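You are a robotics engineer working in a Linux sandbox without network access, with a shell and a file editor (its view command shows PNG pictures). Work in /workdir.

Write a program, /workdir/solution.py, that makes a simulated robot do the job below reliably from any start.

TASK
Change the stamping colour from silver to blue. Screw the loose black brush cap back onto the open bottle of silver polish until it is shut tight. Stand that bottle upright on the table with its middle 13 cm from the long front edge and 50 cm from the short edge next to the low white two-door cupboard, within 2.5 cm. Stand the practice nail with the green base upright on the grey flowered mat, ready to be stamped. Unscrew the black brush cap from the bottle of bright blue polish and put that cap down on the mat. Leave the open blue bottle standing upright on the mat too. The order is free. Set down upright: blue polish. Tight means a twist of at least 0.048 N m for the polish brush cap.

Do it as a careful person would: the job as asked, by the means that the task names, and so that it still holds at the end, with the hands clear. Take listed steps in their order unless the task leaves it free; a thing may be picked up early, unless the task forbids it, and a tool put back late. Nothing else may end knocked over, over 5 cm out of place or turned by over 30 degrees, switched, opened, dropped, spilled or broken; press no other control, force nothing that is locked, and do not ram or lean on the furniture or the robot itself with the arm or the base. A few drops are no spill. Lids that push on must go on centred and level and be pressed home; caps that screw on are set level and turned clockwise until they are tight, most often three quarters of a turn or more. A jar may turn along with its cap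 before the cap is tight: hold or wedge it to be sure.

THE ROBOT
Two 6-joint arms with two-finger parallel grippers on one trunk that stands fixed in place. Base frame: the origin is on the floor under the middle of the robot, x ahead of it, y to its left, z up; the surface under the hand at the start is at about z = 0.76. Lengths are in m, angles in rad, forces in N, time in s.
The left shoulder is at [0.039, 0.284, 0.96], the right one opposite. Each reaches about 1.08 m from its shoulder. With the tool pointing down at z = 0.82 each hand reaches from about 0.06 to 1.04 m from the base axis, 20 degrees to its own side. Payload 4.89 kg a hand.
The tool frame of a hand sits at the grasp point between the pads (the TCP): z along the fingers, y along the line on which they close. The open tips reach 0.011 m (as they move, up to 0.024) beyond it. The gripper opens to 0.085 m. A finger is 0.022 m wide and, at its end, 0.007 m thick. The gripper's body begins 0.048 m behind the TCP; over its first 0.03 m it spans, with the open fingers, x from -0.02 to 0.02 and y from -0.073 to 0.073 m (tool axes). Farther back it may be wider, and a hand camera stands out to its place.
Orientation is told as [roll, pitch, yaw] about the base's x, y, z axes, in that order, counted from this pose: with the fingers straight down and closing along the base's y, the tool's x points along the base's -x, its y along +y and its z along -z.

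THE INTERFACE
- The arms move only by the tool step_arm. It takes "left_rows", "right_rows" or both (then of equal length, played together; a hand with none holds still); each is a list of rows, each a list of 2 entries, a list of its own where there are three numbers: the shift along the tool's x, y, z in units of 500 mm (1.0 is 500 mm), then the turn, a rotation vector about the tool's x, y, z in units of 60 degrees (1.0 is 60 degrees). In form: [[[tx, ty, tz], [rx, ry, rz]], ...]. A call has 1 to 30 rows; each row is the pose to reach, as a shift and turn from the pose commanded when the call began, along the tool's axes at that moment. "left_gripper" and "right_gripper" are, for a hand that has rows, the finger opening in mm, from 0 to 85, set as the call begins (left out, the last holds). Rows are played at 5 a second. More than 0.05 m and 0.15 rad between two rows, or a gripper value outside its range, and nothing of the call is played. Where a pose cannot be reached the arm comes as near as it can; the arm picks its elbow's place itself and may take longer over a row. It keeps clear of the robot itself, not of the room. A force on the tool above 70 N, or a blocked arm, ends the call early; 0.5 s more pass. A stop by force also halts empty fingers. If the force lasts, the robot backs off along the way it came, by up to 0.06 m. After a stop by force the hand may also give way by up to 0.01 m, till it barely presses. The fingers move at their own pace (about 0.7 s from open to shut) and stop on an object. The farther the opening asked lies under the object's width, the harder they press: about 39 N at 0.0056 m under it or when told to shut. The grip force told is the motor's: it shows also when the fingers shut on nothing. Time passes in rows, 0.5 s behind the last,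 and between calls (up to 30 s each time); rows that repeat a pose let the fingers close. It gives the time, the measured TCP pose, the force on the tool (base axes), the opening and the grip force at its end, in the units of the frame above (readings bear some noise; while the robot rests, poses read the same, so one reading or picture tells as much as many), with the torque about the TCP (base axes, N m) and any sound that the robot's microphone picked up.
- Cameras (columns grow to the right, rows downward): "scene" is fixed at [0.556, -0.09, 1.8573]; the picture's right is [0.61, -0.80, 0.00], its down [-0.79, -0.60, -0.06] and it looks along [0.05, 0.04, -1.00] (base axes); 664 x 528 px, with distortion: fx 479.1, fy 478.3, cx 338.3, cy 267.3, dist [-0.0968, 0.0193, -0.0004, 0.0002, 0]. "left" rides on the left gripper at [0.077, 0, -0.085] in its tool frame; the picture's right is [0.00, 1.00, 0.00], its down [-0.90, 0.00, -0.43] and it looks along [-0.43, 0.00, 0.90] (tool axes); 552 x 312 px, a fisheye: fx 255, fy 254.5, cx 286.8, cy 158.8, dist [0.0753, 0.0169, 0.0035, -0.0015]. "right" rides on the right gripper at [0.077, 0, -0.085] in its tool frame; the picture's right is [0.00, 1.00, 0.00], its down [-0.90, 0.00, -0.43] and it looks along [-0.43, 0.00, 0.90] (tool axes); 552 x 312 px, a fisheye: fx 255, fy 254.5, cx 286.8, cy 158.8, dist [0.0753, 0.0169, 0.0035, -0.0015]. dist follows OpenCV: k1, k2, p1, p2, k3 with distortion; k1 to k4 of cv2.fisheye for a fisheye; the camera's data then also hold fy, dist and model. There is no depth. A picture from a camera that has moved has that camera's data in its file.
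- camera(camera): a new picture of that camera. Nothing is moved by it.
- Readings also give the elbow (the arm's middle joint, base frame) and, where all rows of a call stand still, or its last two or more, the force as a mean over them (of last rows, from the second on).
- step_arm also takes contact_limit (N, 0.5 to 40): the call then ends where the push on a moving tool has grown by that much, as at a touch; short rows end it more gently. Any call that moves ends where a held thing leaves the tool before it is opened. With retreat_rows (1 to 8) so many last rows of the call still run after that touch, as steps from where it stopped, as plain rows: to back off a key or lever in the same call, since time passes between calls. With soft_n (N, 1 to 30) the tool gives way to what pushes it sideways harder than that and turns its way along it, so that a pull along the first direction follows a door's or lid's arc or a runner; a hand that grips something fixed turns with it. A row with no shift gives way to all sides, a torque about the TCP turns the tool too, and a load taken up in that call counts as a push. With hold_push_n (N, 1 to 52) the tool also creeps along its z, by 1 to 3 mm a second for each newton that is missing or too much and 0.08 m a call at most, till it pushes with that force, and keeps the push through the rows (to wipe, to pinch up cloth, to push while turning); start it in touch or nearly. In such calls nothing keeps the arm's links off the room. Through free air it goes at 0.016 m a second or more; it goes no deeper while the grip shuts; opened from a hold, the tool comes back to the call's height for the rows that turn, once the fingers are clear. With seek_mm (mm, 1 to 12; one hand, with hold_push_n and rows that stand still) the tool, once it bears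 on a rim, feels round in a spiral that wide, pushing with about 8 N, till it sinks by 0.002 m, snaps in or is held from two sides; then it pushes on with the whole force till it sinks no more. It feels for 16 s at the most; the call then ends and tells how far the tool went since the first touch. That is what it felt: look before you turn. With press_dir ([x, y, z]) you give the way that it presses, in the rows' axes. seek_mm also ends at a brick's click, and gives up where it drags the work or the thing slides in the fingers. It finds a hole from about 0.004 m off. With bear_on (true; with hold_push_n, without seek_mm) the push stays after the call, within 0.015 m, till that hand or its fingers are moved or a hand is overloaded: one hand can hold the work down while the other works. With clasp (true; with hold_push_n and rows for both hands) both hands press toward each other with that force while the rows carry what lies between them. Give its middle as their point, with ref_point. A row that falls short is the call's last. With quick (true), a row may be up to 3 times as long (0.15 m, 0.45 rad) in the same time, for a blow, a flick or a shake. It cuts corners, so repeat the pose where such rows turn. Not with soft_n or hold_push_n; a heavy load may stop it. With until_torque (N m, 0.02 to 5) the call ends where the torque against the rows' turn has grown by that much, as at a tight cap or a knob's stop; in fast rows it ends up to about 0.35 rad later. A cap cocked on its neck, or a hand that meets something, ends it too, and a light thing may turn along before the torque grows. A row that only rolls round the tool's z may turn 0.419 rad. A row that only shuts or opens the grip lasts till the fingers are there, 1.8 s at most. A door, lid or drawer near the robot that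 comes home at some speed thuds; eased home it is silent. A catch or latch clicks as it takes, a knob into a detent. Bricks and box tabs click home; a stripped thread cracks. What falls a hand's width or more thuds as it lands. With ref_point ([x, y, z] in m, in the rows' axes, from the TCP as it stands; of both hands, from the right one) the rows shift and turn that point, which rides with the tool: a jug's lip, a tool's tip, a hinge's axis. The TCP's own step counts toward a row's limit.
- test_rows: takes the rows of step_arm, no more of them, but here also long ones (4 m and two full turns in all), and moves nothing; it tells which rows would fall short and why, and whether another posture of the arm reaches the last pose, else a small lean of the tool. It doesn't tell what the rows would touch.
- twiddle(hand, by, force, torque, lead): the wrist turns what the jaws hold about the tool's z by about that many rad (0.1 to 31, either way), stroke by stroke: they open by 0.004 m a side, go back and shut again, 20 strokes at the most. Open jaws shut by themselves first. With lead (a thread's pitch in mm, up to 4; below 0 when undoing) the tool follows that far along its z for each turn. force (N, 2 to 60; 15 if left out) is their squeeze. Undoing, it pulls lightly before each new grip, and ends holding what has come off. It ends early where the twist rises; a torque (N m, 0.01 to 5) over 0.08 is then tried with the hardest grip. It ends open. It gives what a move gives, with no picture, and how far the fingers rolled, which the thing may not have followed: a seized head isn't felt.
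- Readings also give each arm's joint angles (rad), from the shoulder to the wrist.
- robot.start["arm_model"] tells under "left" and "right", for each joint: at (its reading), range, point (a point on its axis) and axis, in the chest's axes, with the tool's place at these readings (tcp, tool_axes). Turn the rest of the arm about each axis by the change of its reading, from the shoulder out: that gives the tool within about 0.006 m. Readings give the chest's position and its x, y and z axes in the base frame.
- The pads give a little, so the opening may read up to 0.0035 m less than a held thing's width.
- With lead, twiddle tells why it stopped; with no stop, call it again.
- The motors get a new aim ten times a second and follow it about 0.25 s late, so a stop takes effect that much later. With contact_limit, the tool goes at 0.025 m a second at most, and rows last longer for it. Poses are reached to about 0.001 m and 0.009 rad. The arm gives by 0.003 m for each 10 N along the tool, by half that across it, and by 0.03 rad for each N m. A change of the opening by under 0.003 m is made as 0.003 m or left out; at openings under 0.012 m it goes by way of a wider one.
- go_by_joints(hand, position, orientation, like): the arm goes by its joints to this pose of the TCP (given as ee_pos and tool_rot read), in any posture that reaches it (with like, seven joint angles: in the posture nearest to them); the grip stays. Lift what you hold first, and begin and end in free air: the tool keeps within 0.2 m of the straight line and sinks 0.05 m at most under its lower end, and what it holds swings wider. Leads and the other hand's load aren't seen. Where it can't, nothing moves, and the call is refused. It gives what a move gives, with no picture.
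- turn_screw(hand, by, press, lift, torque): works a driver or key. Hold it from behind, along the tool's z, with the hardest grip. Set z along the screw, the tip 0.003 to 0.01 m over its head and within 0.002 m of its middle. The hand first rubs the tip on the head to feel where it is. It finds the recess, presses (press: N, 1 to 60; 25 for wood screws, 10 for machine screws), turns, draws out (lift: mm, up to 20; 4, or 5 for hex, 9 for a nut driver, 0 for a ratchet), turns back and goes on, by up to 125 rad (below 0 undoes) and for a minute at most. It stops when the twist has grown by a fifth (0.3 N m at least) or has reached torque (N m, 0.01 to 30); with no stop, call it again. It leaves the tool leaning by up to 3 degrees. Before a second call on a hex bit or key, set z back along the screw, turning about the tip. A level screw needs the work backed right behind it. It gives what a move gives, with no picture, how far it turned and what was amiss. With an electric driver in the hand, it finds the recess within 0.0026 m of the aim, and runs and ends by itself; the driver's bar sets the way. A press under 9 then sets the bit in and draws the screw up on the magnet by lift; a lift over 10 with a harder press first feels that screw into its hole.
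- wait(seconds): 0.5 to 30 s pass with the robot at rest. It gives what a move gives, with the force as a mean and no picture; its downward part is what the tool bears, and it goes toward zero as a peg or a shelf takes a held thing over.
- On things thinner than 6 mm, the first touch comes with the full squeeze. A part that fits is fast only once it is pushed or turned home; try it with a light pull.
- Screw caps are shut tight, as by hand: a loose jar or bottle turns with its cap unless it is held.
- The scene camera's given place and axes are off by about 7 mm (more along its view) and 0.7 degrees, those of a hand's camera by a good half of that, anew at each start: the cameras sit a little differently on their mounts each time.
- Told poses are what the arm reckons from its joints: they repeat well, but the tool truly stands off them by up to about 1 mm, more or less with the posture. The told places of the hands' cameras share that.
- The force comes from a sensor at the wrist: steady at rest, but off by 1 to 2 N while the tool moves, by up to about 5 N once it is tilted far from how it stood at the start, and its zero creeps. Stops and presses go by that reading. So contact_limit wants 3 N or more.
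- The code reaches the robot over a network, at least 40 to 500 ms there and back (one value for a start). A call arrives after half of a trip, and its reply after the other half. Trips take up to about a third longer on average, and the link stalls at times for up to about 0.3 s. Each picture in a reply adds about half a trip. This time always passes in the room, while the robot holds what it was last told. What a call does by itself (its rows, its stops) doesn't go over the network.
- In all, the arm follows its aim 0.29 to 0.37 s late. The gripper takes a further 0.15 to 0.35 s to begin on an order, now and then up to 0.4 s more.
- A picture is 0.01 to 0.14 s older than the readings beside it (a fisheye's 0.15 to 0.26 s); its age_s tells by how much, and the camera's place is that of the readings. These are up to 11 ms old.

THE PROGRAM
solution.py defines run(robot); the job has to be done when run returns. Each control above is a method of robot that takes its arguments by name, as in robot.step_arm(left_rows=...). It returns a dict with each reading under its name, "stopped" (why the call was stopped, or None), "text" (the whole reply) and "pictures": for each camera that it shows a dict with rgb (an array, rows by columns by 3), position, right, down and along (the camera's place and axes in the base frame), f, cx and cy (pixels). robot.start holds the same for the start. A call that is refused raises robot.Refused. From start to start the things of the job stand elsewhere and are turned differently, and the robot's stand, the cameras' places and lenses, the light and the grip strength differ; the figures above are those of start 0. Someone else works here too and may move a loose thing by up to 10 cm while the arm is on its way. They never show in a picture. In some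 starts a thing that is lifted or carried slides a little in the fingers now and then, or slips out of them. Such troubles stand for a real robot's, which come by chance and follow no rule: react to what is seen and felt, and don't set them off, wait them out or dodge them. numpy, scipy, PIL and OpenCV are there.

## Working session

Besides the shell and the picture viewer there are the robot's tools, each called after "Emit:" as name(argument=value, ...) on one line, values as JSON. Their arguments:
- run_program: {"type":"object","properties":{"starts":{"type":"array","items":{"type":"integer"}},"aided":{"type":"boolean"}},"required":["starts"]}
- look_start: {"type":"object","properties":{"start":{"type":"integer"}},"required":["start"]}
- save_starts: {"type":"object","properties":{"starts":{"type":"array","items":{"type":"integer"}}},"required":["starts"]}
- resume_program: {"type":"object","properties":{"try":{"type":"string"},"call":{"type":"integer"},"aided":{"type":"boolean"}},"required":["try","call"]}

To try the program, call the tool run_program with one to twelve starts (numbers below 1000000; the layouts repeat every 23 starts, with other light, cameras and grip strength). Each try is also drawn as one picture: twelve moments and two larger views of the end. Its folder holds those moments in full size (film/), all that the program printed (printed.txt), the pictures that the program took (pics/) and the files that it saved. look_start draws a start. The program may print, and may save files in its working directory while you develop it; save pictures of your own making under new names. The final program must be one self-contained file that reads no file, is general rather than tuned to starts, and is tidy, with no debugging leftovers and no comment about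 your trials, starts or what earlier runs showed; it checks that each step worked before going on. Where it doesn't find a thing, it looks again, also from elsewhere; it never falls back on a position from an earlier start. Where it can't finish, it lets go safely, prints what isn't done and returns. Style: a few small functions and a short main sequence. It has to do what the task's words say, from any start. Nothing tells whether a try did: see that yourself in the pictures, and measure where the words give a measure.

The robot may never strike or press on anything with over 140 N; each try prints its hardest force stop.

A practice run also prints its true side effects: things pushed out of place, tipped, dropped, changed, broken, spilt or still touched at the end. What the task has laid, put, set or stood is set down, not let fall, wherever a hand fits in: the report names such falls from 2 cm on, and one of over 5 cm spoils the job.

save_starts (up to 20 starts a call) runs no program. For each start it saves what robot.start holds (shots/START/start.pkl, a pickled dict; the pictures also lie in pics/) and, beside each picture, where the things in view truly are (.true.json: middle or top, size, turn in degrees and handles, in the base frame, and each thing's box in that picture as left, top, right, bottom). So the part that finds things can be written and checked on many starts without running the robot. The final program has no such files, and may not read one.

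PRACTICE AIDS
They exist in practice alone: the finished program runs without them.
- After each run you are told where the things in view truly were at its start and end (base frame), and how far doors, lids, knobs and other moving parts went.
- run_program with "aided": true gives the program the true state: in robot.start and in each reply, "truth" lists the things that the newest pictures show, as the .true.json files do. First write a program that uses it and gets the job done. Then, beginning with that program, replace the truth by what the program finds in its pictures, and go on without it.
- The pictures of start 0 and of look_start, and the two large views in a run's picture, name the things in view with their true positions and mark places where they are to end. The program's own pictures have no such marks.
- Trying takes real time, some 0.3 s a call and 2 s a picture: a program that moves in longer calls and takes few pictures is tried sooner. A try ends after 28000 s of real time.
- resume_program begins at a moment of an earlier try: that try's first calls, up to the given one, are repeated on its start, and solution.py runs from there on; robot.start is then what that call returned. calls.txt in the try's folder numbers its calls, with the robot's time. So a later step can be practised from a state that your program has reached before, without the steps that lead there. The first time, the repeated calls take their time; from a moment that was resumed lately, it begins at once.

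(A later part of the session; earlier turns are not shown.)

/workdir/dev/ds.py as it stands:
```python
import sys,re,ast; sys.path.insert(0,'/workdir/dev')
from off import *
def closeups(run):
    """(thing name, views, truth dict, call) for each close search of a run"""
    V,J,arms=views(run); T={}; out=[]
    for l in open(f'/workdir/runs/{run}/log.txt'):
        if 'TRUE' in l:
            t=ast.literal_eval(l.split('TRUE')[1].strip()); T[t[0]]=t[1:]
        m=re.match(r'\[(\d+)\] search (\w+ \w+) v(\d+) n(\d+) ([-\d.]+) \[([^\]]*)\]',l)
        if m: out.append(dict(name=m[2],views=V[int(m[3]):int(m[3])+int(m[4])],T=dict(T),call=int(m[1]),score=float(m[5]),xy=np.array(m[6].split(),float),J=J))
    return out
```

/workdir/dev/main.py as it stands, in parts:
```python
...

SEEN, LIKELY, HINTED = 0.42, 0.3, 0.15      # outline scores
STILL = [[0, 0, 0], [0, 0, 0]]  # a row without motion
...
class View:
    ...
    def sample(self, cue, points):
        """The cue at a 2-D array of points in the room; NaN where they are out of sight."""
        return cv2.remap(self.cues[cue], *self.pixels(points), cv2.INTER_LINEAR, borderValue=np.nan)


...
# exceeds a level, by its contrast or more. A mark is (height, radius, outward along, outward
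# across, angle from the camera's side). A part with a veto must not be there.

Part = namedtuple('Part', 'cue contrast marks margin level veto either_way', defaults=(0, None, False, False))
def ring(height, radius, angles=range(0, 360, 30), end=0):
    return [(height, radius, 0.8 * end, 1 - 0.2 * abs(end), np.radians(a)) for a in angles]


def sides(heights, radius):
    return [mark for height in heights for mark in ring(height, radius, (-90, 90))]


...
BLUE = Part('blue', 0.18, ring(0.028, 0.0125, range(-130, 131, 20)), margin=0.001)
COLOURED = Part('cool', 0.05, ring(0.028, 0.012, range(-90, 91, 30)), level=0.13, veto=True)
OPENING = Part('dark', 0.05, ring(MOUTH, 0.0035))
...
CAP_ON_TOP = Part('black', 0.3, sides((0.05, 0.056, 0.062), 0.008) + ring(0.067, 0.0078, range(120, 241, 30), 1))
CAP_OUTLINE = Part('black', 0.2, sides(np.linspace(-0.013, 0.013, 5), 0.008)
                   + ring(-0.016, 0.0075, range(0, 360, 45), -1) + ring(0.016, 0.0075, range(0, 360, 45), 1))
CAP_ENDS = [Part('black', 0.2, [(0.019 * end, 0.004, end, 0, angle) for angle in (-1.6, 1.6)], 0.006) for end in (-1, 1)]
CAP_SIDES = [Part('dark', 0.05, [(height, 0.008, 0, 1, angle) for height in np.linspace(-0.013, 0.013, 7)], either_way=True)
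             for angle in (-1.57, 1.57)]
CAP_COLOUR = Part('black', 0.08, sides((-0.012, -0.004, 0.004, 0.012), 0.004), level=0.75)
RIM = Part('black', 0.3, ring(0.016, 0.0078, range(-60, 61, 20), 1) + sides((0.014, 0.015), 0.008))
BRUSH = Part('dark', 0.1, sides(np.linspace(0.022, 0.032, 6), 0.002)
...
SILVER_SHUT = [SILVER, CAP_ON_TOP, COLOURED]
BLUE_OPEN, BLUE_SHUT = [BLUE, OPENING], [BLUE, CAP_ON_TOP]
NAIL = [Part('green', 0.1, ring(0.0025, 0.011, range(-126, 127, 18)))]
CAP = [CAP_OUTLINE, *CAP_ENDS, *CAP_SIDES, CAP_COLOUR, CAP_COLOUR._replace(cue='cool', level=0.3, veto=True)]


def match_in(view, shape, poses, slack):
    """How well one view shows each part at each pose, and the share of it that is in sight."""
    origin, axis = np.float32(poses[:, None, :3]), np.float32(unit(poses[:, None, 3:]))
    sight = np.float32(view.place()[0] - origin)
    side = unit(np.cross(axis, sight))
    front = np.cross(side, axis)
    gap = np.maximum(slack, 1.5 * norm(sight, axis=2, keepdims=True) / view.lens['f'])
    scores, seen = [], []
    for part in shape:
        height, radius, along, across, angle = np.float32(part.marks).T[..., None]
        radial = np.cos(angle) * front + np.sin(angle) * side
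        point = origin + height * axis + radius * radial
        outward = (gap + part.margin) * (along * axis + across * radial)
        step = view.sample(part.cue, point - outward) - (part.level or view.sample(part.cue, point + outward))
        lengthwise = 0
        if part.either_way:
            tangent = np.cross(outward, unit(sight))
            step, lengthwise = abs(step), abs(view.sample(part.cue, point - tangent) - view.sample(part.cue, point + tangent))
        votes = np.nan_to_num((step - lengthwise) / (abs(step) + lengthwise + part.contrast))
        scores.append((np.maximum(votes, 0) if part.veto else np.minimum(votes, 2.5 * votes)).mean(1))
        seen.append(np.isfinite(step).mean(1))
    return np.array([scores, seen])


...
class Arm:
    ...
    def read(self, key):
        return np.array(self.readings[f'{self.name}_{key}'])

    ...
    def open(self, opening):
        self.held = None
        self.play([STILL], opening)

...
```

```bash
cd /workdir; sed -n 700,1030p dev/main.py; cat dev/debug.py
```

```text
        arm.open(arm.held.grip.wide)
        arm.go(position + 0.075 * UP, axes)

    def stand(self, thing, choose_goal, yaw=None):
        """Stands an upright thing at a goal that is chosen once the thing has been found."""
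        views = self.locate(thing)
        start, goal = thing.place.copy(), choose_goal()
        if apart(start, goal) < 0.01:
            return views
        arm = self.nearest_arm(start, goal)
        tilt = min(arm.lean_for(start), arm.lean_for(goal)) if thing is self.nail else 0
        height, depth = (0.028, 0.009) if thing is self.nail else (0.032, 0)
        axes = self.finger_axes(arm, thing, start, tilt)
        self.take(arm, thing, start + height * UP - depth * axes[:, 2], axes)
        lift = 0.035 if self.room(np.linspace(start, goal, 40), thing).min() > 0.035 else 0.085
        arm.go(arm.position + lift * UP, step=0.015)
        axes = self.finger_axes(arm, thing, goal, tilt) if yaw is None else tool(yaw)
        position = goal + height * UP - depth * axes[:, 2]
        arm.go(position + lift * UP, axes, step=0.025)
        self.set_down(arm, position, axes)
        views = self.locate(thing)
        if apart(thing.place, goal) > 0.012:
            raise Setback(f'the {thing.name} does not stand where it should')
        return views

    def lift_cap(self, arm, yaw, tilt=CAP_SLANT - 90):
        """Lifts the lying cap if it is in reach, and keeps it low until it is over the mat's front."""
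        axes = tool(yaw, tilt)
        position = self.cap.place - axes @ CAP_IN_HAND
        if not all(self.use(arm).reaches(point, axes) for point in (at_height(position, CLEAR), position)):
            return False
        self.take(arm, self.cap, position, axes)
        arm.go(arm.position + 0.04 * UP, step=0.015)
        nearer = max(self.cap.place[0] - self.mat[:, 0].min(), 0) * -self.inward
        way = np.linspace(self.cap.place, self.cap.place + nearer)
        if min(apart(way, bottle.place).min() for bottle in (self.silver, self.blue)) > 0.05:
            arm.go(arm.position + nearer, step=0.025)
        return True

    def pick_cap(self, arm):
        """Picks up the lying cap with its brush pointing away from the wrist, turning it if need be."""
        for _ in range(4):
            self.locate(self.cap)
            brush = azimuth(self.cap.pose[3:])
            if abs(brush) < 110 and self.lift_cap(arm, brush):
                return
            self.turn_cap(brush)
        raise Setback('the cap does not come to lie the right way round')

    def turn_cap(self, brush):
        """Lays the cap down nearer, with its brush pointing away from the robot."""
        backward = abs(brush) > 90
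        yaw = brush + 180 * backward
        wrist = self.cap.place - 0.12 * heading(yaw)
        for tilt in (CAP_SLANT - 90, -43):
            for arm in sorted(self.arms, key=lambda arm: apart(wrist, arm.base)):
                if self.lift_cap(arm, yaw, tilt):
                    self.lay_cap(arm, -130 * arm.side if backward else 0, on_mat=False, backward=backward)
                    return
        raise Setback('the cap lies out of reach')

    def lay_cap(self, arm, yaw, on_mat, backward=False):
        """Lays the held cap down flat on a free place."""
        axes, brush = tool(yaw, CAP_SLANT - 90), heading(yaw + 180 * backward)
        needs = [(0, 0.045), (0.03 * brush, 0.025), (-0.12 * heading(yaw), 0.05)]
        if on_mat:
            spot = self.mat_spot(arm, self.cap, -0.06, 1.0, needs)
        else:
            near = np.array([self.mat[:, 0].min(), self.mat[:, 1].mean()])
            spots = plane((self.corner[0] + 0.1, -0.3), (min(near[0] - 0.05, 0.7), 0.3), TABLE, 0.01)
            spot = self.roomiest(spots.reshape(-1, 3), near, self.cap, needs + [(-0.12 * brush, 0.05)])
        position = at_height(spot, CAP_LYING) - axes @ CAP_IN_HAND
        arm.travel(position + 0.03 * UP, axes)
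        self.set_down(arm, position, axes)

    # ------------------------------------------------------------------------ two hands at a bottle

    def bring(self, bottle, holder):
        """Stands the bottle where it can be worked on, and tells whether a cap is on it."""
        views = self.stand(bottle, lambda: self.work_spot(bottle, holder), yaw=-20 * holder.side)
        return cap_on_neck(views, bottle.place) is not None

    def hold(self, bottle, holder):
        """Grips the bottle from the side, low down, and leaves it standing."""
        arm, axes = self.other(holder), tool(70 * holder.side, 68)
        arm.travel(at_height(bottle.place, CLEAR + 0.01) + 0.1 * heading(28 * arm.side), self.side_grip(arm))
        position = bottle.place + 0.019 * UP - 0.012 * axes[:, 2]
        holder.travel(position + 0.06 * heading(70 * holder.side) + 0.01 * UP, axes, 60)
        self.holder = holder
        self.confirm(holder, bottle)
        if holder.feel(position, axes, limit=5, step=0.005):
            raise Setback('the holding hand met something')
        holder.shut(bottle.grip)
        bottle.pose[:3] += axes[:, 1] * (axes[:, 1] @ (holder.position - bottle.place))

    def let_go(self):
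        holder, self.holder = self.holder, None
        if holder:
            holder.open(50)
            holder.go(holder.position + 0.07 * heading(70 * holder.side) + 0.015 * UP)
            holder.park()

    def side_grip(self, arm):
        return tool(28 * arm.side, CAP_SLANT)

    def look_at_neck(self, arm, bottle):
        """Takes the working hand aside and gives the pose of the cap on the held bottle."""
        axes = self.side_grip(arm)
        position = bottle.place + (CAP_SEATED + 0.01) * UP - axes @ CAP_IN_HAND - 0.05 * axes[:, 2]
        if arm.axes[2, 2] < -0.9:
            arm.travel(position, axes, height=TABLE + 0.14)
        else:
            arm.go(position, axes)
        cap = cap_on_neck([self.holder.look(rows=None), arm.look(rows=None)], bottle.place)
        if cap is None:
            raise Setback('no cap is seen on the bottle')
        return cap

    def find_mouth(self, bottle, views):
        """The held bottle's mouth: each camera tells where it lies across its line of sight."""
        mouth = bottle.place.copy()
        for view in views:
            across = unit(view.axes[:, 0] * [1, 1, 0])
            score, pose = refine([view], [OPENING], np.r_[mouth, UP], [0.0015 * across, 0.002 * UP])
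            if score > LIKELY:
                mouth[:2] = pose[:2]
        return mouth

    def aim_brush(self, arm, bottle):
        """Holds the cap upright with its brush over the mouth; gives the cap's middle."""
        above, axes = (MOUTH + 0.015 + BRUSH_TIP) * UP, self.side_grip(arm)
        middle, axis, mouth = CAP_IN_HAND, axes.T @ -UP, bottle.place
        for _ in range(4):
            arm.go(mouth + above - axes @ middle, axes)
            view, axes = self.holder.look(rows=None), arm.axes
            ahead = np.cross(UP, axes[:, 1])
            cap = find_brush(view, np.r_[arm.position + axes @ middle, axes @ axis], ahead)
            middle, axis = axes.T @ (cap[:3] - arm.position), axes.T @ cap[3:]
            mouth = self.find_mouth(bottle, [arm.look(rows=None), view])
            if apart(mouth, cap[:3] + BRUSH_TIP * cap[3:]) < 0.0008 and abs(cap[3:] @ ahead) < 0.04:
                break
            axes = rot(np.cross(cap[3:], -UP)) @ axes
        return cap[:3]

    def insert_cap(self, arm, bottle):
        """Lowers the brush into the bottle, seats the cap on the neck and lets go of it."""
        for nudge in (0, 0, 0.001, -0.001, 0.002, -0.002):
            middle = self.aim_brush(arm, bottle)
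            start, axes = arm.position + nudge * arm.axes[:, 1], arm.axes
            seated = start + (TABLE + CAP_SEATED - middle[2]) * UP
            if nudge:
                arm.go(start, axes)
            arm.feel(seated, axes, step=0.0015)
            for _ in range(3):
                if arm.position[2] > seated[2] + 0.012:
                    break
                arm.play([STILL] * 3, hold_push_n=8, seek_mm=3, press_dir=list(axes.T @ -UP))
                if arm.position[2] < seated[2] + 0.003:
                    arm.open(36)
                    return
                arm.go(seated + 0.009 * UP, axes)
                arm.feel(seated, axes, step=0.001)
            arm.go(start, axes, step=0.01)
        raise Setback('the cap does not go onto the neck')

    def pull_cap(self, arm, bottle):
        """Grips the cap that sits loose on the held bottle from the side; tells whether it lifts off."""
        cap, upright = self.look_at_neck(arm, bottle), self.side_grip(arm)
        across = upright[:, 1]
        axes = rot(across * np.clip(across @ np.cross(-UP, cap[3:]), -0.25, 0.25)) @ upright
        position = cap[:3] - across * (across @ (cap[:3] - bottle.place)) - axes @ CAP_IN_HAND
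        arm.go(position - 0.04 * axes[:, 2], axes, 44)
        arm.feel(position, axes, limit=5, step=0.004)
        arm.shut(CAP_GRIP)
        arm.held, self.cap.pose = self.cap, np.r_[at_height(bottle.place, CAP_LYING), heading(0)]
        lifted = bottle.place + (MOUTH + 0.015 + BRUSH_TIP) * UP - upright @ CAP_IN_HAND
        if arm.feel(lifted, upright, limit=8, step=0.003):
            arm.go(position, axes)
            arm.open(36)
            self.cap.pose = None
        return bool(arm.held)

    def take_cap_off(self, arm, bottle):
        for _ in range(3):
            if sits_level(self.look_at_neck(arm, bottle)):
                self.unscrew(arm, bottle)
            if self.pull_cap(arm, bottle):
                return
        raise Setback('the cap does not come off')

    def stroke(self, arm, bottle, way, **options):
        """Grips the cap from above and gives it a quarter turn, anticlockwise for way = 1."""
        position = bottle.place + 0.076 * UP
        axes = tool(70 * self.holder.side - 45 * way)
        if apart(arm.position, position) > 0.01:
            arm.travel(position + 0.03 * UP, axes, 26, height=TABLE + 0.14)
            if arm.feel(position, axes, limit=4, step=0.004):
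                raise Setback('the fingers met the cap from above')
        else:
            arm.go(position, axes)
        arm.shut(CAP_GRIP)
        rows = [[[0, 0, -way * 0.0007 * part / 0.5], [0, 0, -way * 1.5 * part]] for part in np.arange(1, 13) / 12]
        return arm.play(rows, **options)

    def screw_on(self, arm, bottle):
        """Turns the cap clockwise until it resists in two strokes running."""
        resisted = 0
        for _ in range(16):
            resisted = resisted + 1 if self.stroke(arm, bottle, -1, until_torque=TIGHT) else 0
            arm.open(24)
            if resisted == 2:
                return
        raise Setback('the cap does not get tight')

    def unscrew(self, arm, bottle):
        """Turns the cap anticlockwise until it gives to a light pull."""
        for _ in range(16):
            self.stroke(arm, bottle, 1)
            position = arm.position
            fast = arm.feel(position + 0.004 * UP, limit=3.5, step=0.001)
            arm.go(position)
            arm.open(24)
            if not fast:
                return
        raise Setback('the cap does not come loose')

    # ------------------------------------------------------------------------ the steps

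    def shut_silver(self):
        arm, bottle = self.right, self.silver
        capped = self.bring(bottle, self.left)
        if not capped:
            self.pick_cap(arm)
        self.hold(bottle, self.left)
        bottle.shapes = [SILVER_OPEN, SILVER_SHUT]
        if capped and not sits_level(self.look_at_neck(arm, bottle)):
            self.take_cap_off(arm, bottle)
        if arm.held:
            self.insert_cap(arm, bottle)
        if not sits_level(self.look_at_neck(arm, bottle)):
            raise Setback('the cap does not sit level')
        self.screw_on(arm, bottle)
        if self.look_at_neck(arm, bottle)[2] > TABLE + CAP_SHUT + 0.002:
            self.unscrew(arm, bottle)
            raise Setback('the cap has jammed before it was down')
        self.let_go()
        bottle.shapes, self.cap.pose = [SILVER_SHUT], None

    def place_silver(self):
        self.stand(self.silver, lambda: self.corner + FROM_FRONT * self.inward - FROM_SIDE * self.along)

    def open_blue(self):
        arm, bottle = self.left, self.blue
        if self.bring(bottle, self.right):
            self.hold(bottle, self.right)
            bottle.shapes = [BLUE_SHUT, BLUE_OPEN]
            self.take_cap_off(arm, bottle)
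            self.let_go()
            self.lay_cap(arm, -20, on_mat=True)
        elif BLUE_OPEN not in bottle.shapes:
            raise Setback('no cap is seen on the blue bottle')
        bottle.shapes = [BLUE_OPEN]

    def cap_on_mat(self):
        self.locate(self.cap)
        return depth_inside(self.mat, self.cap.place) > 0.025

    def place_cap(self):
        if not self.cap_on_mat():
            self.pick_cap(self.left)
            self.lay_cap(self.left, -20, on_mat=True)
            if not self.cap_on_mat():
                raise Setback('the cap has rolled off the mat')

    def place_blue(self):
        self.stand(self.blue, lambda: self.mat_spot(self.right, self.blue, -0.13, 0.88))

    def place_nail(self):
        self.stand(self.nail, lambda: self.mat_spot(self.left, self.nail, 0.02, 0.97))

    def make_safe(self):
        """Takes the hands away and sets down whatever is held."""
        for arm in self.arms:
            with suppress(Setback):
                if arm is not self.holder:
                    if not arm.held and arm.read('width') < 0.032:
                        arm.open(40)
                    arm.rise(TABLE + 0.14)
        with suppress(Setback):
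            self.let_go()
        for arm in self.arms:
            with suppress(Setback):
                if arm.held is self.cap:
                    self.lay_cap(arm, 0, on_mat=False)
                elif arm.held:
                    position, axes = arm.taken_at
                    arm.travel(position + 0.03 * UP, axes)
                    self.set_down(arm, position, axes)

    def attempt(self, step, tries=6):
        for _ in range(tries):
            try:
                step()
                return True
            except Setback as setback:
                print(f'{step.__name__}: {setback}')
                self.make_safe()
        return False


def run(robot):
    warnings.simplefilter('ignore', RuntimeWarning)
    job = Job(robot)
    steps = {job.shut_silver: 'screwing the cap onto the silver bottle',
             job.place_silver: 'standing the silver bottle in its place',
             job.open_blue: 'unscrewing the blue cap',
             job.place_cap: 'laying the blue cap on the mat',
             job.place_blue: 'standing the blue bottle on the mat',
             job.place_nail: 'standing the green nail on the mat'}
    surveyed = job.attempt(job.survey, tries=2)
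    done = {step: surveyed and job.attempt(step) for step in steps}
    for step in (job.place_silver, job.place_cap, job.place_blue, job.place_nail):
        done[step] = done[step] and job.attempt(step)       # looks again; acts only on what has moved
    undone = [words for step, words in steps.items() if not done[step]]
    for arm in job.arms:
        with suppress(Setback):
            arm.park()
    print('Not done: ' + '; '.join(undone) if undone else 'Done.')


# ======== development hooks
import pickle as _pk, time as _tm, functools as _ft
_LOG=open('log.txt','w'); _VIEWS=[]; _N=[0]; _R=[None]
def _f(x):
    if isinstance(x,np.ndarray): return np.array2string(x if x.size<13 else x.ravel()[:3],precision=4,suppress_small=True,max_line_width=300).replace('\n','')
    if isinstance(x,(float,np.floating)): return '%.3f'%x
    if isinstance(x,(Thing,Arm)): return x.name
    if isinstance(x,View): return 'v%d'%x.n
    if isinstance(x,Job) or callable(x): return ''
    if isinstance(x,list) and x and isinstance(x[0],tuple) and len(x[0])==4: return next((k for k,v in globals().items() if v is x),'shape')
    if isinstance(x,list) and x and isinstance(x[0],Part): return '+'.join(next((k for k,v in globals().items() if v is y),'p') for y in x[:2])
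    if isinstance(x,(list,tuple)): return '('+' '.join(_f(y) for y in x[:3])+')'
    return str(x)
def _log(*a): _LOG.write('[%d] '%_N[0]+' '.join(_f(x) for x in a)+'\n'); _LOG.flush()
def _wrap(owner,name,nargs=9,enter=False):
    f=getattr(owner,name) if owner else globals()[name]
    @_ft.wraps(f)
    def g(*a,**k):
        if enter: _log('>>',name,*a[:nargs]); return f(*a,**k)
        r=f(*a,**k); _log(name,*a[:nargs],'->',r); return r
    setattr(owner,name,g) if owner else globals().__setitem__(name,g)
_look=Arm.look
def _look2(self,rows=FINGER_ROW):
    v=_look(self,rows); v.n=len(_VIEWS); _VIEWS.append((self.name,v.lens,rows,self.position,self.axes,_N[0])); return v
Arm.look=_look2
_play=Arm.play
def _play2(self,rows,opening=None,**o):
    try: return _play(self,rows,opening,**o)
    finally:
        s=self.readings['stopped']
        if s or o or (opening is not None and len(rows)==1):
            _log('  play',self.name,opening,o and list(o),self.position,'yaw %.0f'%yaw_of(self.axes),'F',self.read('wrist_force'),'Tz',self.read('wrist_torque')[2],'w %.1f/%.0f'%(1000*self.read('width'),self.read('grasp_force')),'TOUCH' if s and 'changed by as much' in s else s or '')
Arm.play=_play2
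for _n in ('find_mat','find_corner','cap_on_neck','brush_score'): _wrap(None,_n,0)
_search=Thing.search
def _search2(self,views,low,high):
    r=_search(self,views,low,high); _log('search',self.name,views[0],'n%d'%len(views),r[0][0],r[0][1][:2],'az %.0f'%azimuth(r[0][1][3:]) if self.lying else '','2nd',r[1][0],r[1][1][:2].round(2)); return r
Thing.search=_search2
def print(*a):
    import builtins; builtins.print('[%d]'%_N[0],*a); _log('PRINT',*a)
for _n in ('aim_brush','roomiest'): _wrap(Job,_n,0)
for _n in ('shut_silver','place_silver','open_blue','place_cap','place_blue','place_nail','make_safe','hold','pick_cap','lift_cap','turn_cap','lay_cap','pull_cap','take_cap_off','take','insert_cap','screw_on','unscrew'): _wrap(Job,_n,3,True)
_refine=refine
def refine(views,shape,pose,shifts,swings=()):
    r=_refine(views,shape,pose,shifts,swings)
    import sys
    if not any(sys._getframe(k).f_code.co_name=='search' for k in (2,3)): _log('    refine',views,shape,'->',r)
    return r
class _Robot:
    def __init__(s,r): s._r=r; s.start=r.start; s.Refused=r.Refused
    def __getattr__(s,n):
        def g(**k):
            _N[0]+=1; o=getattr(s._r,n)(**k)
            if n=='camera' and 'truth' in o:
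                T=[(t['name'].split()[-2 if 'stand' in t['name'] else 0],t['centre'],t.get('tilt')) for t in o['truth'] if any(w in t['name'] for w in ('silver','blue','green','brush cap'))]
                for t in T:
                    if t not in _R: _R.append(t); _log('      TRUE',str(t))
            return o
        return g
_run=run; _init=Job.__init__
def _init2(self,robot): _init(self,robot); _R[0]=self
Job.__init__=_init2
def run(robot):
    try: _run(_Robot(robot))
    finally:
        j=_R[0]; _log('mounts',j.left.mount,j.right.mount)
        _pk.dump((_VIEWS,{k:getattr(j,k,None) for k in ('mat','corner','free','area')},j.left.mount,j.right.mount),open('views.pkl','wb'))
```

```bash
cd /workdir; cp dev/main.py dev/main_023.py; python - <<'E'
s=open('dev/main.py').read()
def rep(a,b):
    global s
    assert s.count(a)==1,(a,s.count(a))
    s=s.replace(a,b)
rep("""# across, angle from the camera's side). A part with a veto must not be there.
""","""# across, angle from the camera's side). A part with a veto must not be there. An edge that
# counts either way may be lighter or darker than the ground behind it.
""")
rep("""CAP_COLOUR = Part('black', 0.08, sides((-0.012, -0.004, 0.004, 0.012), 0.004), level=0.75)
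""","""CAP_BLACK = Part('black', 0.08, sides((-0.012, -0.004, 0.004, 0.012), 0.006), level=0.75)
CAP_TINTED = Part('cool', 0.08, sides((-0.012, -0.004, 0.004, 0.012), 0.004), level=0.3, veto=True)
""")
rep("""CAP = [CAP_OUTLINE, *CAP_ENDS, *CAP_SIDES, CAP_COLOUR, CAP_COLOUR._replace(cue='cool', level=0.3, veto=True)]
""","""CAP = [CAP_OUTLINE, *CAP_ENDS, *CAP_SIDES, CAP_BLACK, CAP_TINTED]
""")
rep("""COLOURED = Part(""","""BLUE_ARCS = [Part('blue', 0.18, ring(0.028, 0.0125, range(start, start + 81, 20)), margin=0.001)
             for start in (-130, -40, 50)]
COLOURED = Part(""")
rep("""BLUE_OPEN, BLUE_SHUT = [BLUE, OPENING], [BLUE, CAP_ON_TOP]
""","""BLUE_OPEN = [*BLUE_ARCS, CAP_ON_TOP._replace(veto=True)]
BLUE_SHUT = [BLUE, CAP_ON_TOP]
""")
rep("SEEN, LIKELY, HINTED = 0.42, 0.3, 0.15 ","SEEN, LIKELY, HINTED = 0.39, 0.3, 0.15 ")
rep("""CAP_ENDS = [Part('black', 0.2, [(0.019 * end, 0.004, end, 0, angle) for angle in (-1.6, 1.6)], 0.006) for end in (-1, 1)]
CAP_SIDES = [Part('dark', 0.05, [(height, 0.008, 0, 1, angle) for height in np.linspace(-0.013, 0.013, 7)], either_way=True)
             for angle in (-1.57, 1.57)]
""","""CAP_ENDS = [Part('black', 0.2, [(0.019 * end, 0.004, end, 0, angle) for angle in (-1.6, 1.6)], margin=0.006)
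            for end in (-1, 1)]
CAP_SIDES = [Part('dark', 0.05, [(height, 0.008, 0, 1, angle) for height in np.linspace(-0.013, 0.013, 7)],
                  either_way=True) for angle in (-1.57, 1.57)]
""")
rep("""            step, lengthwise = abs(step), abs(view.sample(part.cue, point - tangent) - view.sample(part.cue, point + tangent))
""","""            lengthwise = abs(view.sample(part.cue, point - tangent) - view.sample(part.cue, point + tangent))
            step = abs(step)
""")
open('dev/main.py','w').write(s)
E
awk 'length>120{print FILENAME": "FNR": "length}' dev/main.py; cat dev/main.py dev/debug.py > solution.py; python -c "import solution" ; rm -f log.txt; cat dev/ends.py; cat dev/off.py; ls
```

```text
"""montage of the last four close looks of each run (works on pics/ of any run with views.pkl), and score margins"""
import sys,re,glob,os; sys.path.insert(0,'/workdir/dev')
from ds import *
rows=[]
for r in sorted(glob.glob('/workdir/runs/'+sys.argv[1]+'*')):
    r=os.path.basename(r); C=closeups(r); ims=[]; txt=''
    for n in ('silver bottle','loose cap','blue bottle','green nail'):
        cs=[c for c in C if c['name']==n]; c=cs[-1]
        ims.append(crop(c['views'][1],np.r_[c['xy'],0.78],40,2))
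        txt+=' %s survey %.2f close '%(n.split()[0],cs[0]['score'])+','.join('%.0f'%(100*c['score']) for c in cs[1:])
    cv2.putText(ims[0],r[4:],(2,12),0,0.45,(255,0,0),1); rows.append(np.hstack(ims)); print(r,txt)
save('/workdir/view/a.png',tile(rows,2))
import sys,pickle,importlib,warnings; sys.path[:0]=['/workdir','/workdir/dev']
warnings.simplefilter('ignore')
from main import *
import main
from common import grid as tile,save
np.set_printoptions(precision=4,suppress=True,linewidth=200)
class A:
    def __init__(s,n,m): s.name=n; s.mount=m
class Lazy(View):
    def __init__(s,arm,lens,rows): s.arm,s.lens,s.rows=arm,lens,rows; s.axes=np.array([lens[k] for k in ('right','down','along')]).T
    def __getattr__(s,k):
        if k!='cues': raise AttributeError(k)
        View.__init__(s,s.arm,s.lens,s.rows); return s.cues
def views(run):
    V,J,ml,mr=pickle.load(open(f'/workdir/runs/{run}/views.pkl','rb'))
    arms={'left':A('left',ml),'right':A('right',mr)}
    out=[]
    for n,lens,rows,p,R,call in V:
        v=Lazy(arms[n],lens,rows); v.p,v.R,v.call=p,R,call; out.append(v)
    return out,J,list(arms.values())
def show(a,k,o=0): return np.repeat(np.uint8(np.clip(np.nan_to_num(a)*k+o,0,255))[::-1,::-1,None],3,2)
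def crop(v,P,r=32,s=4):
    u,w=v.pixels(np.array(P)); M=np.array([[s,0,s*(r-u)],[0,s,s*(r-w)]],float)
    return cv2.warpAffine(v.lens['rgb'],M,(2*r*s,2*r*s),flags=cv2.INTER_CUBIC)
__pycache__
common.py
dev
pics
runs
shots
solution.py
start0
view
```

Emit:
run_program(starts=[105,106,107,108,109,110,112,113])

```text
start 105: the program ran to its end; ended at 681 s after 347 calls; force stops 0; side effects: none; picture: runs/024_start105/film.png
truly, at the start (base frame, m): silver stamping polish middle [0.564, -0.182, 0.783], turned 130.0 degrees; table front strip top [0.655, -0.05, 0.76], turned -90.0 degrees; practice nail on the green stand middle [0.975, 0.226, 0.777], turned 143.0 degrees; flowered work mat middle [0.948, -0.05, 0.761], turned -90.0 degrees; blue stamping polish middle [0.7, -0.2, 0.783], turned -90.0 degrees; polish brush cap middle [0.7, -0.2, 0.798], turned -90.0 degrees; polish brush cap middle [0.865, -0.365, 0.798], turned -101.0 degrees; polish brush cap middle [0.87, -0.43, 0.798], turned -59.0 degrees; white stamping polish middle [0.865, -0.365, 0.783], turned -101.0 degrees; gel polish bottle middle [0.87, -0.43, 0.783], turned -59.0 degrees; polish brush cap middle [0.925, -0.31, 0.798], turned -87.0 degrees; polish brush cap middle [0.935, -0.37, 0.798], turned -73.0 degrees; sticky roll middle [0.74, 0.399, 0.783], turned to -0.0 degrees (shut 0.0, open 360.0); black stamping polish middle [0.925, -0.31, 0.783], turned -87.0 degrees; top coat bottle middle [0.935, -0.37, 0.783], turned -73.0 degrees; practice nail on the pink stand middle [0.85, 0.205, 0.777], turned -86.0 degrees
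truly, at the end (base frame, m): silver stamping polish middle [0.657, 0.206, 0.783], turned 90.0 degrees; table front strip top [0.655, -0.05, 0.76], turned -90.0 degrees; practice nail on the green stand middle [0.856, -0.005, 0.778], turned 156.0 degrees; flowered work mat middle [0.948, -0.05, 0.761], turned -90.0 degrees; blue stamping polish middle [0.874, -0.196, 0.785], turned -64.0 degrees; polish brush cap middle [0.657, 0.206, 0.798], turned -13.0 degrees; sticky roll middle [0.74, 0.399, 0.783], turned to -0.0 degrees (shut 0.0, open 360.0); lint roller middle [0.74, 0.45, 0.783], turned -90.0 degrees; polish brush cap middle [0.865, -0.365, 0.798], turned -101.0 degrees; polish brush cap middle [0.87, -0.43, 0.798], turned -59.0 degrees; white stamping polish middle [0.865, -0.365, 0.783], turned -101.0 degrees
truly, parts that move: sticky roll turns from 0 (shut) to 360 (open) degrees: -0 at the start, -0 to -0 on the way, -0 at the end; jelly stamper head slides from 0 (shut) to 4 (open) mm: -0 at the start, -0 to -0 on the way, -0 at the end; dispenser lid turns from 0 (shut) to 125 (open) degrees: 0 at the start, 0 to 0 on the way, 0 at the end; dryer fan turns from 0 (shut) to 360 (open) degrees: 0 at the start, 0 to 0 on the way, 0 at the end
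[347] Done.

start 106: the program ran to its end; ended at 723 s after 354 calls; force stops 0; side effects: none; picture: runs/024_start106/film.png
truly, at the start (base frame, m): silver stamping polish middle [0.577, -0.112, 0.783], turned -137.0 degrees; table front strip top [0.605, -0.05, 0.76], turned -90.0 degrees; practice nail on the green stand middle [0.921, 0.19, 0.777], turned -9.0 degrees; flowered work mat middle [0.898, -0.05, 0.761], turned -90.0 degrees; blue stamping polish middle [0.65, -0.2, 0.783], turned -90.0 degrees; polish brush cap middle [0.65, -0.2, 0.798], turned -90.0 degrees; sticky roll middle [0.69, 0.399, 0.783], turned to -0.0 degrees (shut 0.0, open 360.0); lint roller middle [0.69, 0.45, 0.783], turned -90.0 degrees; practice nail on the yellow stand middle [0.805, 0.265, 0.777], turned -68.0 degrees; dotting tool middle [0.812, 0.33, 0.764], turned -4.0 degrees; clean-up brush middle [0.814, 0.373, 0.764], turned 3.0 degrees; practice nail on the pink stand middle [0.8, 0.205, 0.777], turned -86.0 degrees; polish brush cap middle [0.815, -0.365, 0.798], turned -101.0 degrees; practice nail on the purple stand middle [0.872, 0.268, 0.777], turned -98.0 degrees; polish brush cap middle [0.82, -0.43, 0.798], turned -59.0 degrees; practice nail on the white stand middle [0.79, 0.12, 0.778], turned -95.0 degrees
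truly, at the end (base frame, m): silver stamping polish middle [0.608, 0.202, 0.783], turned -171.0 degrees; table front strip top [0.605, -0.05, 0.76], turned -90.0 degrees; practice nail on the green stand middle [0.804, -0.007, 0.778], turned 23.0 degrees; flowered work mat middle [0.898, -0.05, 0.761], turned -90.0 degrees; blue stamping polish middle [0.815, -0.196, 0.785], turned -84.0 degrees; sticky roll middle [0.69, 0.399, 0.783], turned to -0.0 degrees (shut 0.0, open 360.0); lint roller middle [0.69, 0.45, 0.783], turned -90.0 degrees; polish brush cap middle [0.608, 0.202, 0.798], turned -4.0 degrees; polish brush cap middle [0.815, -0.365, 0.798], turned -101.0 degrees; polish brush cap middle [0.82, -0.43, 0.798], turned -59.0 degrees; white stamping polish middle [0.815, -0.365, 0.783], turned -101.0 degrees; gel polish bottle middle [0.82, -0.43, 0.783], turned -59.0 degrees; clean-up brush middle [0.814, 0.373, 0.764], turned 3.0 degrees; practice nail on the yellow stand middle [0.805, 0.265, 0.777], turned -68.0 degrees; dotting tool middle [0.812, 0.33, 0.764], turned -4.0 degrees; practice nail on the pink stand middle [0.8, 0.205, 0.777], turned -86.0 degrees
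truly, parts that move: sticky roll turns from 0 (shut) to 360 (open) degrees: -0 at the start, -0 to -0 on the way, -0 at the end; jelly stamper head slides from 0 (shut) to 4 (open) mm: -0 at the start, -0 to -0 on the way, -0 at the end; dispenser lid turns from 0 (shut) to 125 (open) degrees: 0 at the start, 0 to 0 on the way, 0 at the end; dryer fan turns from 0 (shut) to 360 (open) degrees: 0 at the start, 0 to 0 on the way, 0 at the end
[354] Done.

start 107: the program ran to its end; ended at 715 s after 356 calls; force stops 0; side effects: none; picture: runs/024_start107/film.png
truly, at the start (base frame, m): silver stamping polish middle [0.747, 0.137, 0.783], turned -33.0 degrees; table front strip top [0.655, -0.1, 0.76], turned -90.0 degrees; practice nail on the green stand middle [0.973, 0.147, 0.777], turned -167.0 degrees; flowered work mat middle [0.948, -0.1, 0.761], turned -90.0 degrees; blue stamping polish middle [0.7, -0.25, 0.783], turned -90.0 degrees; polish brush cap middle [0.7, -0.25, 0.798], turned -90.0 degrees; sticky roll middle [0.74, 0.349, 0.783], turned to -0.0 degrees (shut 0.0, open 360.0); polish brush cap middle [0.865, -0.415, 0.798], turned -101.0 degrees; lint roller middle [0.74, 0.4, 0.783], turned -90.0 degrees; practice nail on the pink stand middle [0.85, 0.155, 0.777], turned -86.0 degrees; practice nail on the white stand middle [0.84, 0.07, 0.778], turned -95.0 degrees; practice nail on the yellow stand middle [0.855, 0.215, 0.777], turned -68.0 degrees; white stamping polish middle [0.865, -0.415, 0.783], turned -101.0 degrees; practice nail on the grey stand middle [0.833, 0.015, 0.778], turned -78.0 degrees; polish brush cap middle [0.87, -0.48, 0.798], turned -59.0 degrees; polish brush cap middle [0.925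, -0.36, 0.798], turned -87.0 degrees
truly, at the end (base frame, m): silver stamping polish middle [0.657, 0.154, 0.783], turned -15.0 degrees; table front strip top [0.655, -0.1, 0.76], turned -90.0 degrees; practice nail on the green stand middle [0.855, -0.058, 0.778], turned -102.0 degrees; flowered work mat middle [0.948, -0.1, 0.761], turned -90.0 degrees; blue stamping polish middle [0.875, -0.239, 0.785], turned -62.0 degrees; lint roller middle [0.74, 0.4, 0.783], turned -90.0 degrees; sticky roll middle [0.74, 0.349, 0.783], turned to -0.0 degrees (shut 0.0, open 360.0); polish brush cap middle [0.657, 0.154, 0.798], turned -8.0 degrees; polish brush cap middle [0.865, -0.415, 0.798], turned -101.0 degrees; polish brush cap middle [0.87, -0.48, 0.798], turned -59.0 degrees; white stamping polish middle [0.865, -0.415, 0.783], turned -101.0 degrees
truly, parts that move: sticky roll turns from 0 (shut) to 360 (open) degrees: -0 at the start, -0 to -0 on the way, -0 at the end; jelly stamper head slides from 0 (shut) to 4 (open) mm: -0 at the start, -0 to -0 on the way, -0 at the end; dispenser lid turns from 0 (shut) to 125 (open) degrees: 0 at the start, 0 to 0 on the way, 0 at the end; dryer fan turns from 0 (shut) to 360 (open) degrees: 0 at the start, 0 to 0 on the way, 0 at the end
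[356] Done.

start 108: the program ran to its end; ended at 739 s after 352 calls; force stops 0; side effects: none; picture: runs/024_start108/film.png
truly, at the start (base frame, m): silver stamping polish middle [0.55, 0.075, 0.783], turned 113.0 degrees; table front strip top [0.655, -0.05, 0.76], turned -90.0 degrees; practice nail on the green stand middle [0.981, 0.206, 0.777], turned -133.0 degrees; flowered work mat middle [0.948, -0.05, 0.761], turned -90.0 degrees; blue stamping polish middle [0.7, -0.2, 0.783], turned -90.0 degrees; sticky roll middle [0.74, 0.399, 0.783], turned to -0.0 degrees (shut 0.0, open 360.0); lint roller middle [0.74, 0.45, 0.783], turned -90.0 degrees; practice nail on the yellow stand middle [0.855, 0.265, 0.777], turned -68.0 degrees; practice nail on the pink stand middle [0.85, 0.205, 0.777], turned -86.0 degrees; polish brush cap middle [0.7, -0.2, 0.798], turned -90.0 degrees; practice nail on the white stand middle [0.84, 0.12, 0.778], turned -95.0 degrees; dotting tool middle [0.862, 0.33, 0.764], turned -4.0 degrees; clean-up brush middle [0.864, 0.373, 0.764], turned 3.0 degrees; practice nail on the grey stand middle [0.833, 0.065, 0.778], turned -78.0 degrees; practice nail on the purple stand middle [0.922, 0.268, 0.777], turned -98.0 degrees; practice nail on the black stand middle [0.9, 0.125, 0.778], turned -104.0 degrees
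truly, at the end (base frame, m): silver stamping polish middle [0.659, 0.201, 0.783], turned 66.0 degrees; table front strip top [0.655, -0.05, 0.76], turned -90.0 degrees; practice nail on the green stand middle [0.855, 0.002, 0.778], turned -103.0 degrees; flowered work mat middle [0.948, -0.051, 0.761], turned -90.0 degrees; blue stamping polish middle [0.875, -0.199, 0.785], turned -66.0 degrees; polish brush cap middle [0.659, 0.201, 0.798], turned -4.0 degrees; sticky roll middle [0.74, 0.399, 0.783], turned to -0.0 degrees (shut 0.0, open 360.0); lint roller middle [0.74, 0.45, 0.783], turned -90.0 degrees; polish brush cap middle [0.865, -0.365, 0.798], turned -101.0 degrees; polish brush cap middle [0.87, -0.43, 0.798], turned -59.0 degrees; white stamping polish middle [0.865, -0.365, 0.783], turned -101.0 degrees; gel polish bottle middle [0.87, -0.43, 0.783], turned -59.0 degrees
truly, parts that move: sticky roll turns from 0 (shut) to 360 (open) degrees: -0 at the start, -0 to -0 on the way, -0 at the end; jelly stamper head slides from 0 (shut) to 4 (open) mm: -0 at the start, -0 to -0 on the way, -0 at the end; dispenser lid turns from 0 (shut) to 125 (open) degrees: 0 at the start, 0 to 0 on the way, 0 at the end; dryer fan turns from 0 (shut) to 360 (open) degrees: 0 at the start, 0 to 0 on the way, 0 at the end
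[352] Done.

start 109: the program ran to its end; ended at 774 s after 375 calls; force stops 0; side effects: none; picture: runs/024_start109/film.png
truly, at the start (base frame, m): silver stamping polish middle [0.564, 0.055, 0.783], turned -171.0 degrees; table front strip top [0.655, -0.1, 0.76], turned -90.0 degrees; practice nail on the green stand middle [0.965, 0.158, 0.777], turned -90.0 degrees; flowered work mat middle [0.948, -0.1, 0.761], turned -90.0 degrees; blue stamping polish middle [0.7, -0.25, 0.783], turned -90.0 degrees; polish brush cap middle [0.7, -0.25, 0.798], turned -90.0 degrees; sticky roll middle [0.74, 0.349, 0.783], turned to -0.0 degrees (shut 0.0, open 360.0); lint roller middle [0.74, 0.4, 0.783], turned -90.0 degrees; practice nail on the yellow stand middle [0.855, 0.215, 0.777], turned -68.0 degrees; practice nail on the pink stand middle [0.85, 0.155, 0.777], turned -86.0 degrees; dotting tool middle [0.862, 0.28, 0.764], turned -4.0 degrees; clean-up brush middle [0.864, 0.323, 0.764], turned 3.0 degrees; practice nail on the white stand middle [0.84, 0.07, 0.778], turned -95.0 degrees; practice nail on the purple stand middle [0.922, 0.218, 0.777], turned -98.0 degrees; practice nail on the grey stand middle [0.833, 0.015, 0.778], turned -78.0 degrees; practice nail on the black stand middle [0.9, 0.075, 0.778], turned -104.0 degrees
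truly, at the end (base frame, m): silver stamping polish middle [0.657, 0.153, 0.783], turned 136.0 degrees; table front strip top [0.655, -0.1, 0.76], turned -90.0 degrees; practice nail on the green stand middle [0.855, -0.055, 0.778], turned -101.0 degrees; flowered work mat middle [0.948, -0.1, 0.761], turned -90.0 degrees; blue stamping polish middle [0.876, -0.245, 0.785], turned -64.0 degrees; lint roller middle [0.74, 0.4, 0.783], turned -90.0 degrees; sticky roll middle [0.74, 0.349, 0.783], turned to -0.0 degrees (shut 0.0, open 360.0); polish brush cap middle [0.657, 0.153, 0.798], turned -15.0 degrees; polish brush cap middle [0.865, -0.415, 0.798], turned -101.0 degrees; polish brush cap middle [0.87, -0.48, 0.798], turned -59.0 degrees; white stamping polish middle [0.865, -0.415, 0.783], turned -101.0 degrees
truly, parts that move: sticky roll turns from 0 (shut) to 360 (open) degrees: -0 at the start, -0 to -0 on the way, -0 at the end; jelly stamper head slides from 0 (shut) to 4 (open) mm: -0 at the start, -0 to -0 on the way, -0 at the end; dispenser lid turns from 0 (shut) to 125 (open) degrees: 0 at the start, 0 to 0 on the way, 0 at the end; dryer fan turns from 0 (shut) to 360 (open) degrees: 0 at the start, 0 to 0 on the way, 0 at the end; long timer key slides from 0 (shut) to 2 (open) mm: -0 at the start, -0 to -0 on the way, -0 at the end; stop key slides from 0 (shut) to 2 (open) mm: -0 at the start, -0 to -0 on the way, -0 at the end; dryer power key slides from 0 (shut) to 2 (open) mm: -0 at the start, -0 to -0 on the way, -0 at the end
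[310] place_nail: the fingers did not get hold of it
[375] Done.

start 110: the program ran to its end; ended at 753 s after 382 calls; force stops 0; side effects: none; picture: runs/024_start110/film.png
truly, at the start (base frame, m): silver stamping polish middle [0.461, 0.004, 0.783], turned -79.0 degrees; table front strip top [0.555, -0.05, 0.76], turned -90.0 degrees; practice nail on the green stand middle [0.865, 0.208, 0.777], turned -90.0 degrees; flowered work mat middle [0.848, -0.05, 0.761], turned -90.0 degrees; blue stamping polish middle [0.6, -0.2, 0.783], turned -90.0 degrees; polish brush cap middle [0.6, -0.2, 0.798], turned -90.0 degrees; polish brush cap middle [0.765, -0.365, 0.798], turned -101.0 degrees; polish brush cap middle [0.77, -0.43, 0.798], turned -59.0 degrees; white stamping polish middle [0.765, -0.365, 0.783], turned -101.0 degrees; polish brush cap middle [0.825, -0.31, 0.798], turned -87.0 degrees; practice nail on the white stand middle [0.74, 0.12, 0.778], turned -95.0 degrees; gel polish bottle middle [0.77, -0.43, 0.783], turned -59.0 degrees; practice nail on the pink stand middle [0.75, 0.205, 0.777], turned -86.0 degrees; sticky roll middle [0.64, 0.399, 0.783], turned to -0.0 degrees (shut 0.0, open 360.0); polish brush cap middle [0.835, -0.37, 0.798], turned -73.0 degrees; practice nail on the grey stand middle [0.733, 0.065, 0.778], turned -78.0 degrees
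truly, at the end (base frame, m): silver stamping polish middle [0.555, 0.203, 0.783], turned -136.0 degrees; table front strip top [0.555, -0.05, 0.76], turned -90.0 degrees; practice nail on the green stand middle [0.754, -0.002, 0.778], turned -111.0 degrees; flowered work mat middle [0.847, -0.047, 0.761], turned -90.0 degrees; blue stamping polish middle [0.768, -0.191, 0.785], turned -86.0 degrees; sticky roll middle [0.64, 0.399, 0.783], turned to -0.0 degrees (shut 0.0, open 360.0); lint roller middle [0.64, 0.45, 0.783], turned -90.0 degrees; polish brush cap middle [0.555, 0.203, 0.798], turned -12.0 degrees; polish brush cap middle [0.77, -0.43, 0.798], turned -59.0 degrees; polish brush cap middle [0.765, -0.365, 0.798], turned -101.0 degrees; gel polish bottle middle [0.77, -0.43, 0.783], turned -59.0 degrees; white stamping polish middle [0.765, -0.365, 0.783], turned -101.0 degrees; clean-up brush middle [0.764, 0.373, 0.764], turned 3.0 degrees; dotting tool middle [0.762, 0.33, 0.764], turned -4.0 degrees; practice nail on the yellow stand middle [0.755, 0.265, 0.777], turned -68.0 degrees; polish brush cap middle [0.835, -0.37, 0.798], turned -73.0 degrees
truly, parts that move: sticky roll turns from 0 (shut) to 360 (open) degrees: -0 at the start, -0 to -0 on the way, -0 at the end; jelly stamper head slides from 0 (shut) to 4 (open) mm: -0 at the start, -0 to -0 on the way, -0 at the end; dispenser lid turns from 0 (shut) to 125 (open) degrees: 0 at the start, 0 to 0 on the way, 0 at the end; dryer fan turns from 0 (shut) to 360 (open) degrees: 0 at the start, 0 to 0 on the way, 0 at the end; dryer power key slides from 0 (shut) to 2 (open) mm: -0 at the start, -0 to -0 on the way, -0 at the end
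[317] place_nail: the green nail is not where it was expected
[382] Done.

start 112: the program ran to its end; ended at 686 s after 354 calls; force stops 0; side effects: none; picture: runs/024_start112/film.png
truly, at the start (base frame, m): silver stamping polish middle [0.548, 0.112, 0.783], turned 133.0 degrees; table front strip top [0.605, -0.1, 0.76], turned -90.0 degrees; practice nail on the green stand middle [0.901, 0.149, 0.777], turned 29.0 degrees; flowered work mat middle [0.898, -0.1, 0.761], turned -90.0 degrees; blue stamping polish middle [0.65, -0.25, 0.783], turned -90.0 degrees; polish brush cap middle [0.65, -0.25, 0.798], turned -90.0 degrees; sticky roll middle [0.69, 0.349, 0.783], turned to -0.0 degrees (shut 0.0, open 360.0); lint roller middle [0.69, 0.401, 0.783], turned -90.0 degrees; practice nail on the yellow stand middle [0.805, 0.215, 0.777], turned -68.0 degrees; practice nail on the pink stand middle [0.8, 0.155, 0.777], turned -86.0 degrees; practice nail on the white stand middle [0.79, 0.07, 0.778], turned -95.0 degrees; polish brush cap middle [0.815, -0.415, 0.798], turned -101.0 degrees; dotting tool middle [0.812, 0.281, 0.764], turned -4.0 degrees; practice nail on the grey stand middle [0.783, 0.015, 0.778], turned -78.0 degrees; clean-up brush middle [0.814, 0.323, 0.764], turned 3.0 degrees; white stamping polish middle [0.815, -0.415, 0.783], turned -101.0 degrees
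truly, at the end (base frame, m): silver stamping polish middle [0.613, 0.154, 0.783], turned 159.0 degrees; table front strip top [0.605, -0.1, 0.76], turned -90.0 degrees; practice nail on the green stand middle [0.807, -0.056, 0.778], turned 68.0 degrees; flowered work mat middle [0.898, -0.1, 0.761], turned -90.0 degrees; blue stamping polish middle [0.831, -0.242, 0.785], turned -67.0 degrees; lint roller middle [0.69, 0.401, 0.783], turned -90.0 degrees; sticky roll middle [0.69, 0.349, 0.783], turned to -0.0 degrees (shut 0.0, open 360.0); polish brush cap middle [0.613, 0.154, 0.798], turned -12.0 degrees; polish brush cap middle [0.815, -0.415, 0.798], turned -101.0 degrees; polish brush cap middle [0.82, -0.48, 0.798], turned -59.0 degrees; white stamping polish middle [0.815, -0.415, 0.783], turned -101.0 degrees; gel polish bottle middle [0.82, -0.48, 0.783], turned -59.0 degrees; clean-up brush middle [0.814, 0.323, 0.764], turned 3.0 degrees; polish brush cap middle [0.875, -0.36, 0.798], turned -87.0 degrees; dotting tool middle [0.812, 0.281, 0.764], turned -4.0 degrees; polish brush cap middle [0.885, -0.42, 0.798], turned -73.0 degrees
truly, parts that move: sticky roll turns from 0 (shut) to 360 (open) degrees: -0 at the start, -0 to -0 on the way, -0 at the end; jelly stamper head slides from 0 (shut) to 4 (open) mm: -0 at the start, -0 to -0 on the way, -0 at the end; dispenser lid turns from 0 (shut) to 125 (open) degrees: 0 at the start, 0 to 0 on the way, 0 at the end; dryer fan turns from 0 (shut) to 360 (open) degrees: 0 at the start, 0 to 0 on the way, 0 at the end
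[354] Done.

start 113: the program ran to its end; ended at 827 s after 428 calls; force stops 0; side effects: none; picture: runs/024_start113/film.png
truly, at the start (base frame, m): silver stamping polish middle [0.496, 0.077, 0.783], turned -146.0 degrees; table front strip top [0.605, -0.1, 0.76], turned -90.0 degrees; practice nail on the green stand middle [0.924, 0.177, 0.777], turned 103.0 degrees; flowered work mat middle [0.898, -0.1, 0.761], turned -90.0 degrees; blue stamping polish middle [0.65, -0.25, 0.783], turned -90.0 degrees; polish brush cap middle [0.65, -0.25, 0.798], turned -90.0 degrees; polish brush cap middle [0.815, -0.415, 0.798], turned -101.0 degrees; white stamping polish middle [0.815, -0.415, 0.783], turned -101.0 degrees; polish brush cap middle [0.82, -0.48, 0.798], turned -59.0 degrees; polish brush cap middle [0.875, -0.36, 0.798], turned -87.0 degrees; polish brush cap middle [0.885, -0.42, 0.798], turned -73.0 degrees; gel polish bottle middle [0.82, -0.48, 0.783], turned -59.0 degrees; black stamping polish middle [0.875, -0.36, 0.783], turned -87.0 degrees; sticky roll middle [0.69, 0.349, 0.783], turned to -0.0 degrees (shut 0.0, open 360.0); top coat bottle middle [0.885, -0.42, 0.783], turned -73.0 degrees; practice nail on the pink stand middle [0.8, 0.155, 0.777], turned -86.0 degrees
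truly, at the end (base frame, m): silver stamping polish middle [0.61, 0.153, 0.783], turned 160.0 degrees; table front strip top [0.605, -0.1, 0.76], turned -90.0 degrees; practice nail on the green stand middle [0.805, -0.058, 0.778], turned 83.0 degrees; flowered work mat middle [0.898, -0.1, 0.761], turned -90.0 degrees; blue stamping polish middle [0.825, -0.244, 0.785], turned -65.0 degrees; lint roller middle [0.69, 0.4, 0.783], turned -90.0 degrees; sticky roll middle [0.69, 0.349, 0.783], turned to -0.0 degrees (shut 0.0, open 360.0); polish brush cap middle [0.61, 0.153, 0.798], turned -12.0 degrees; polish brush cap middle [0.815, -0.415, 0.798], turned -101.0 degrees; polish brush cap middle [0.82, -0.48, 0.798], turned -59.0 degrees; white stamping polish middle [0.815, -0.415, 0.783], turned -101.0 degrees; gel polish bottle middle [0.82, -0.48, 0.783], turned -59.0 degrees; clean-up brush middle [0.814, 0.323, 0.764], turned 3.0 degrees; polish brush cap middle [0.875, -0.36, 0.798], turned -87.0 degrees; dotting tool middle [0.812, 0.28, 0.764], turned -4.0 degrees; polish brush cap middle [0.885, -0.42, 0.798], turned -73.0 degrees
truly, parts that move: sticky roll turns from 0 (shut) to 360 (open) degrees: -0 at the start, -0 to -0 on the way, -0 at the end; jelly stamper head slides from 0 (shut) to 4 (open) mm: -0 at the start, -0 to -0 on the way, -0 at the end; dispenser lid turns from 0 (shut) to 125 (open) degrees: 0 at the start, 0 to 0 on the way, 0 at the end; dryer fan turns from 0 (shut) to 360 (open) degrees: 0 at the start, 0 to 0 on the way, 0 at the end
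[286] open_blue: the cap does not come off
[428] Done.
```

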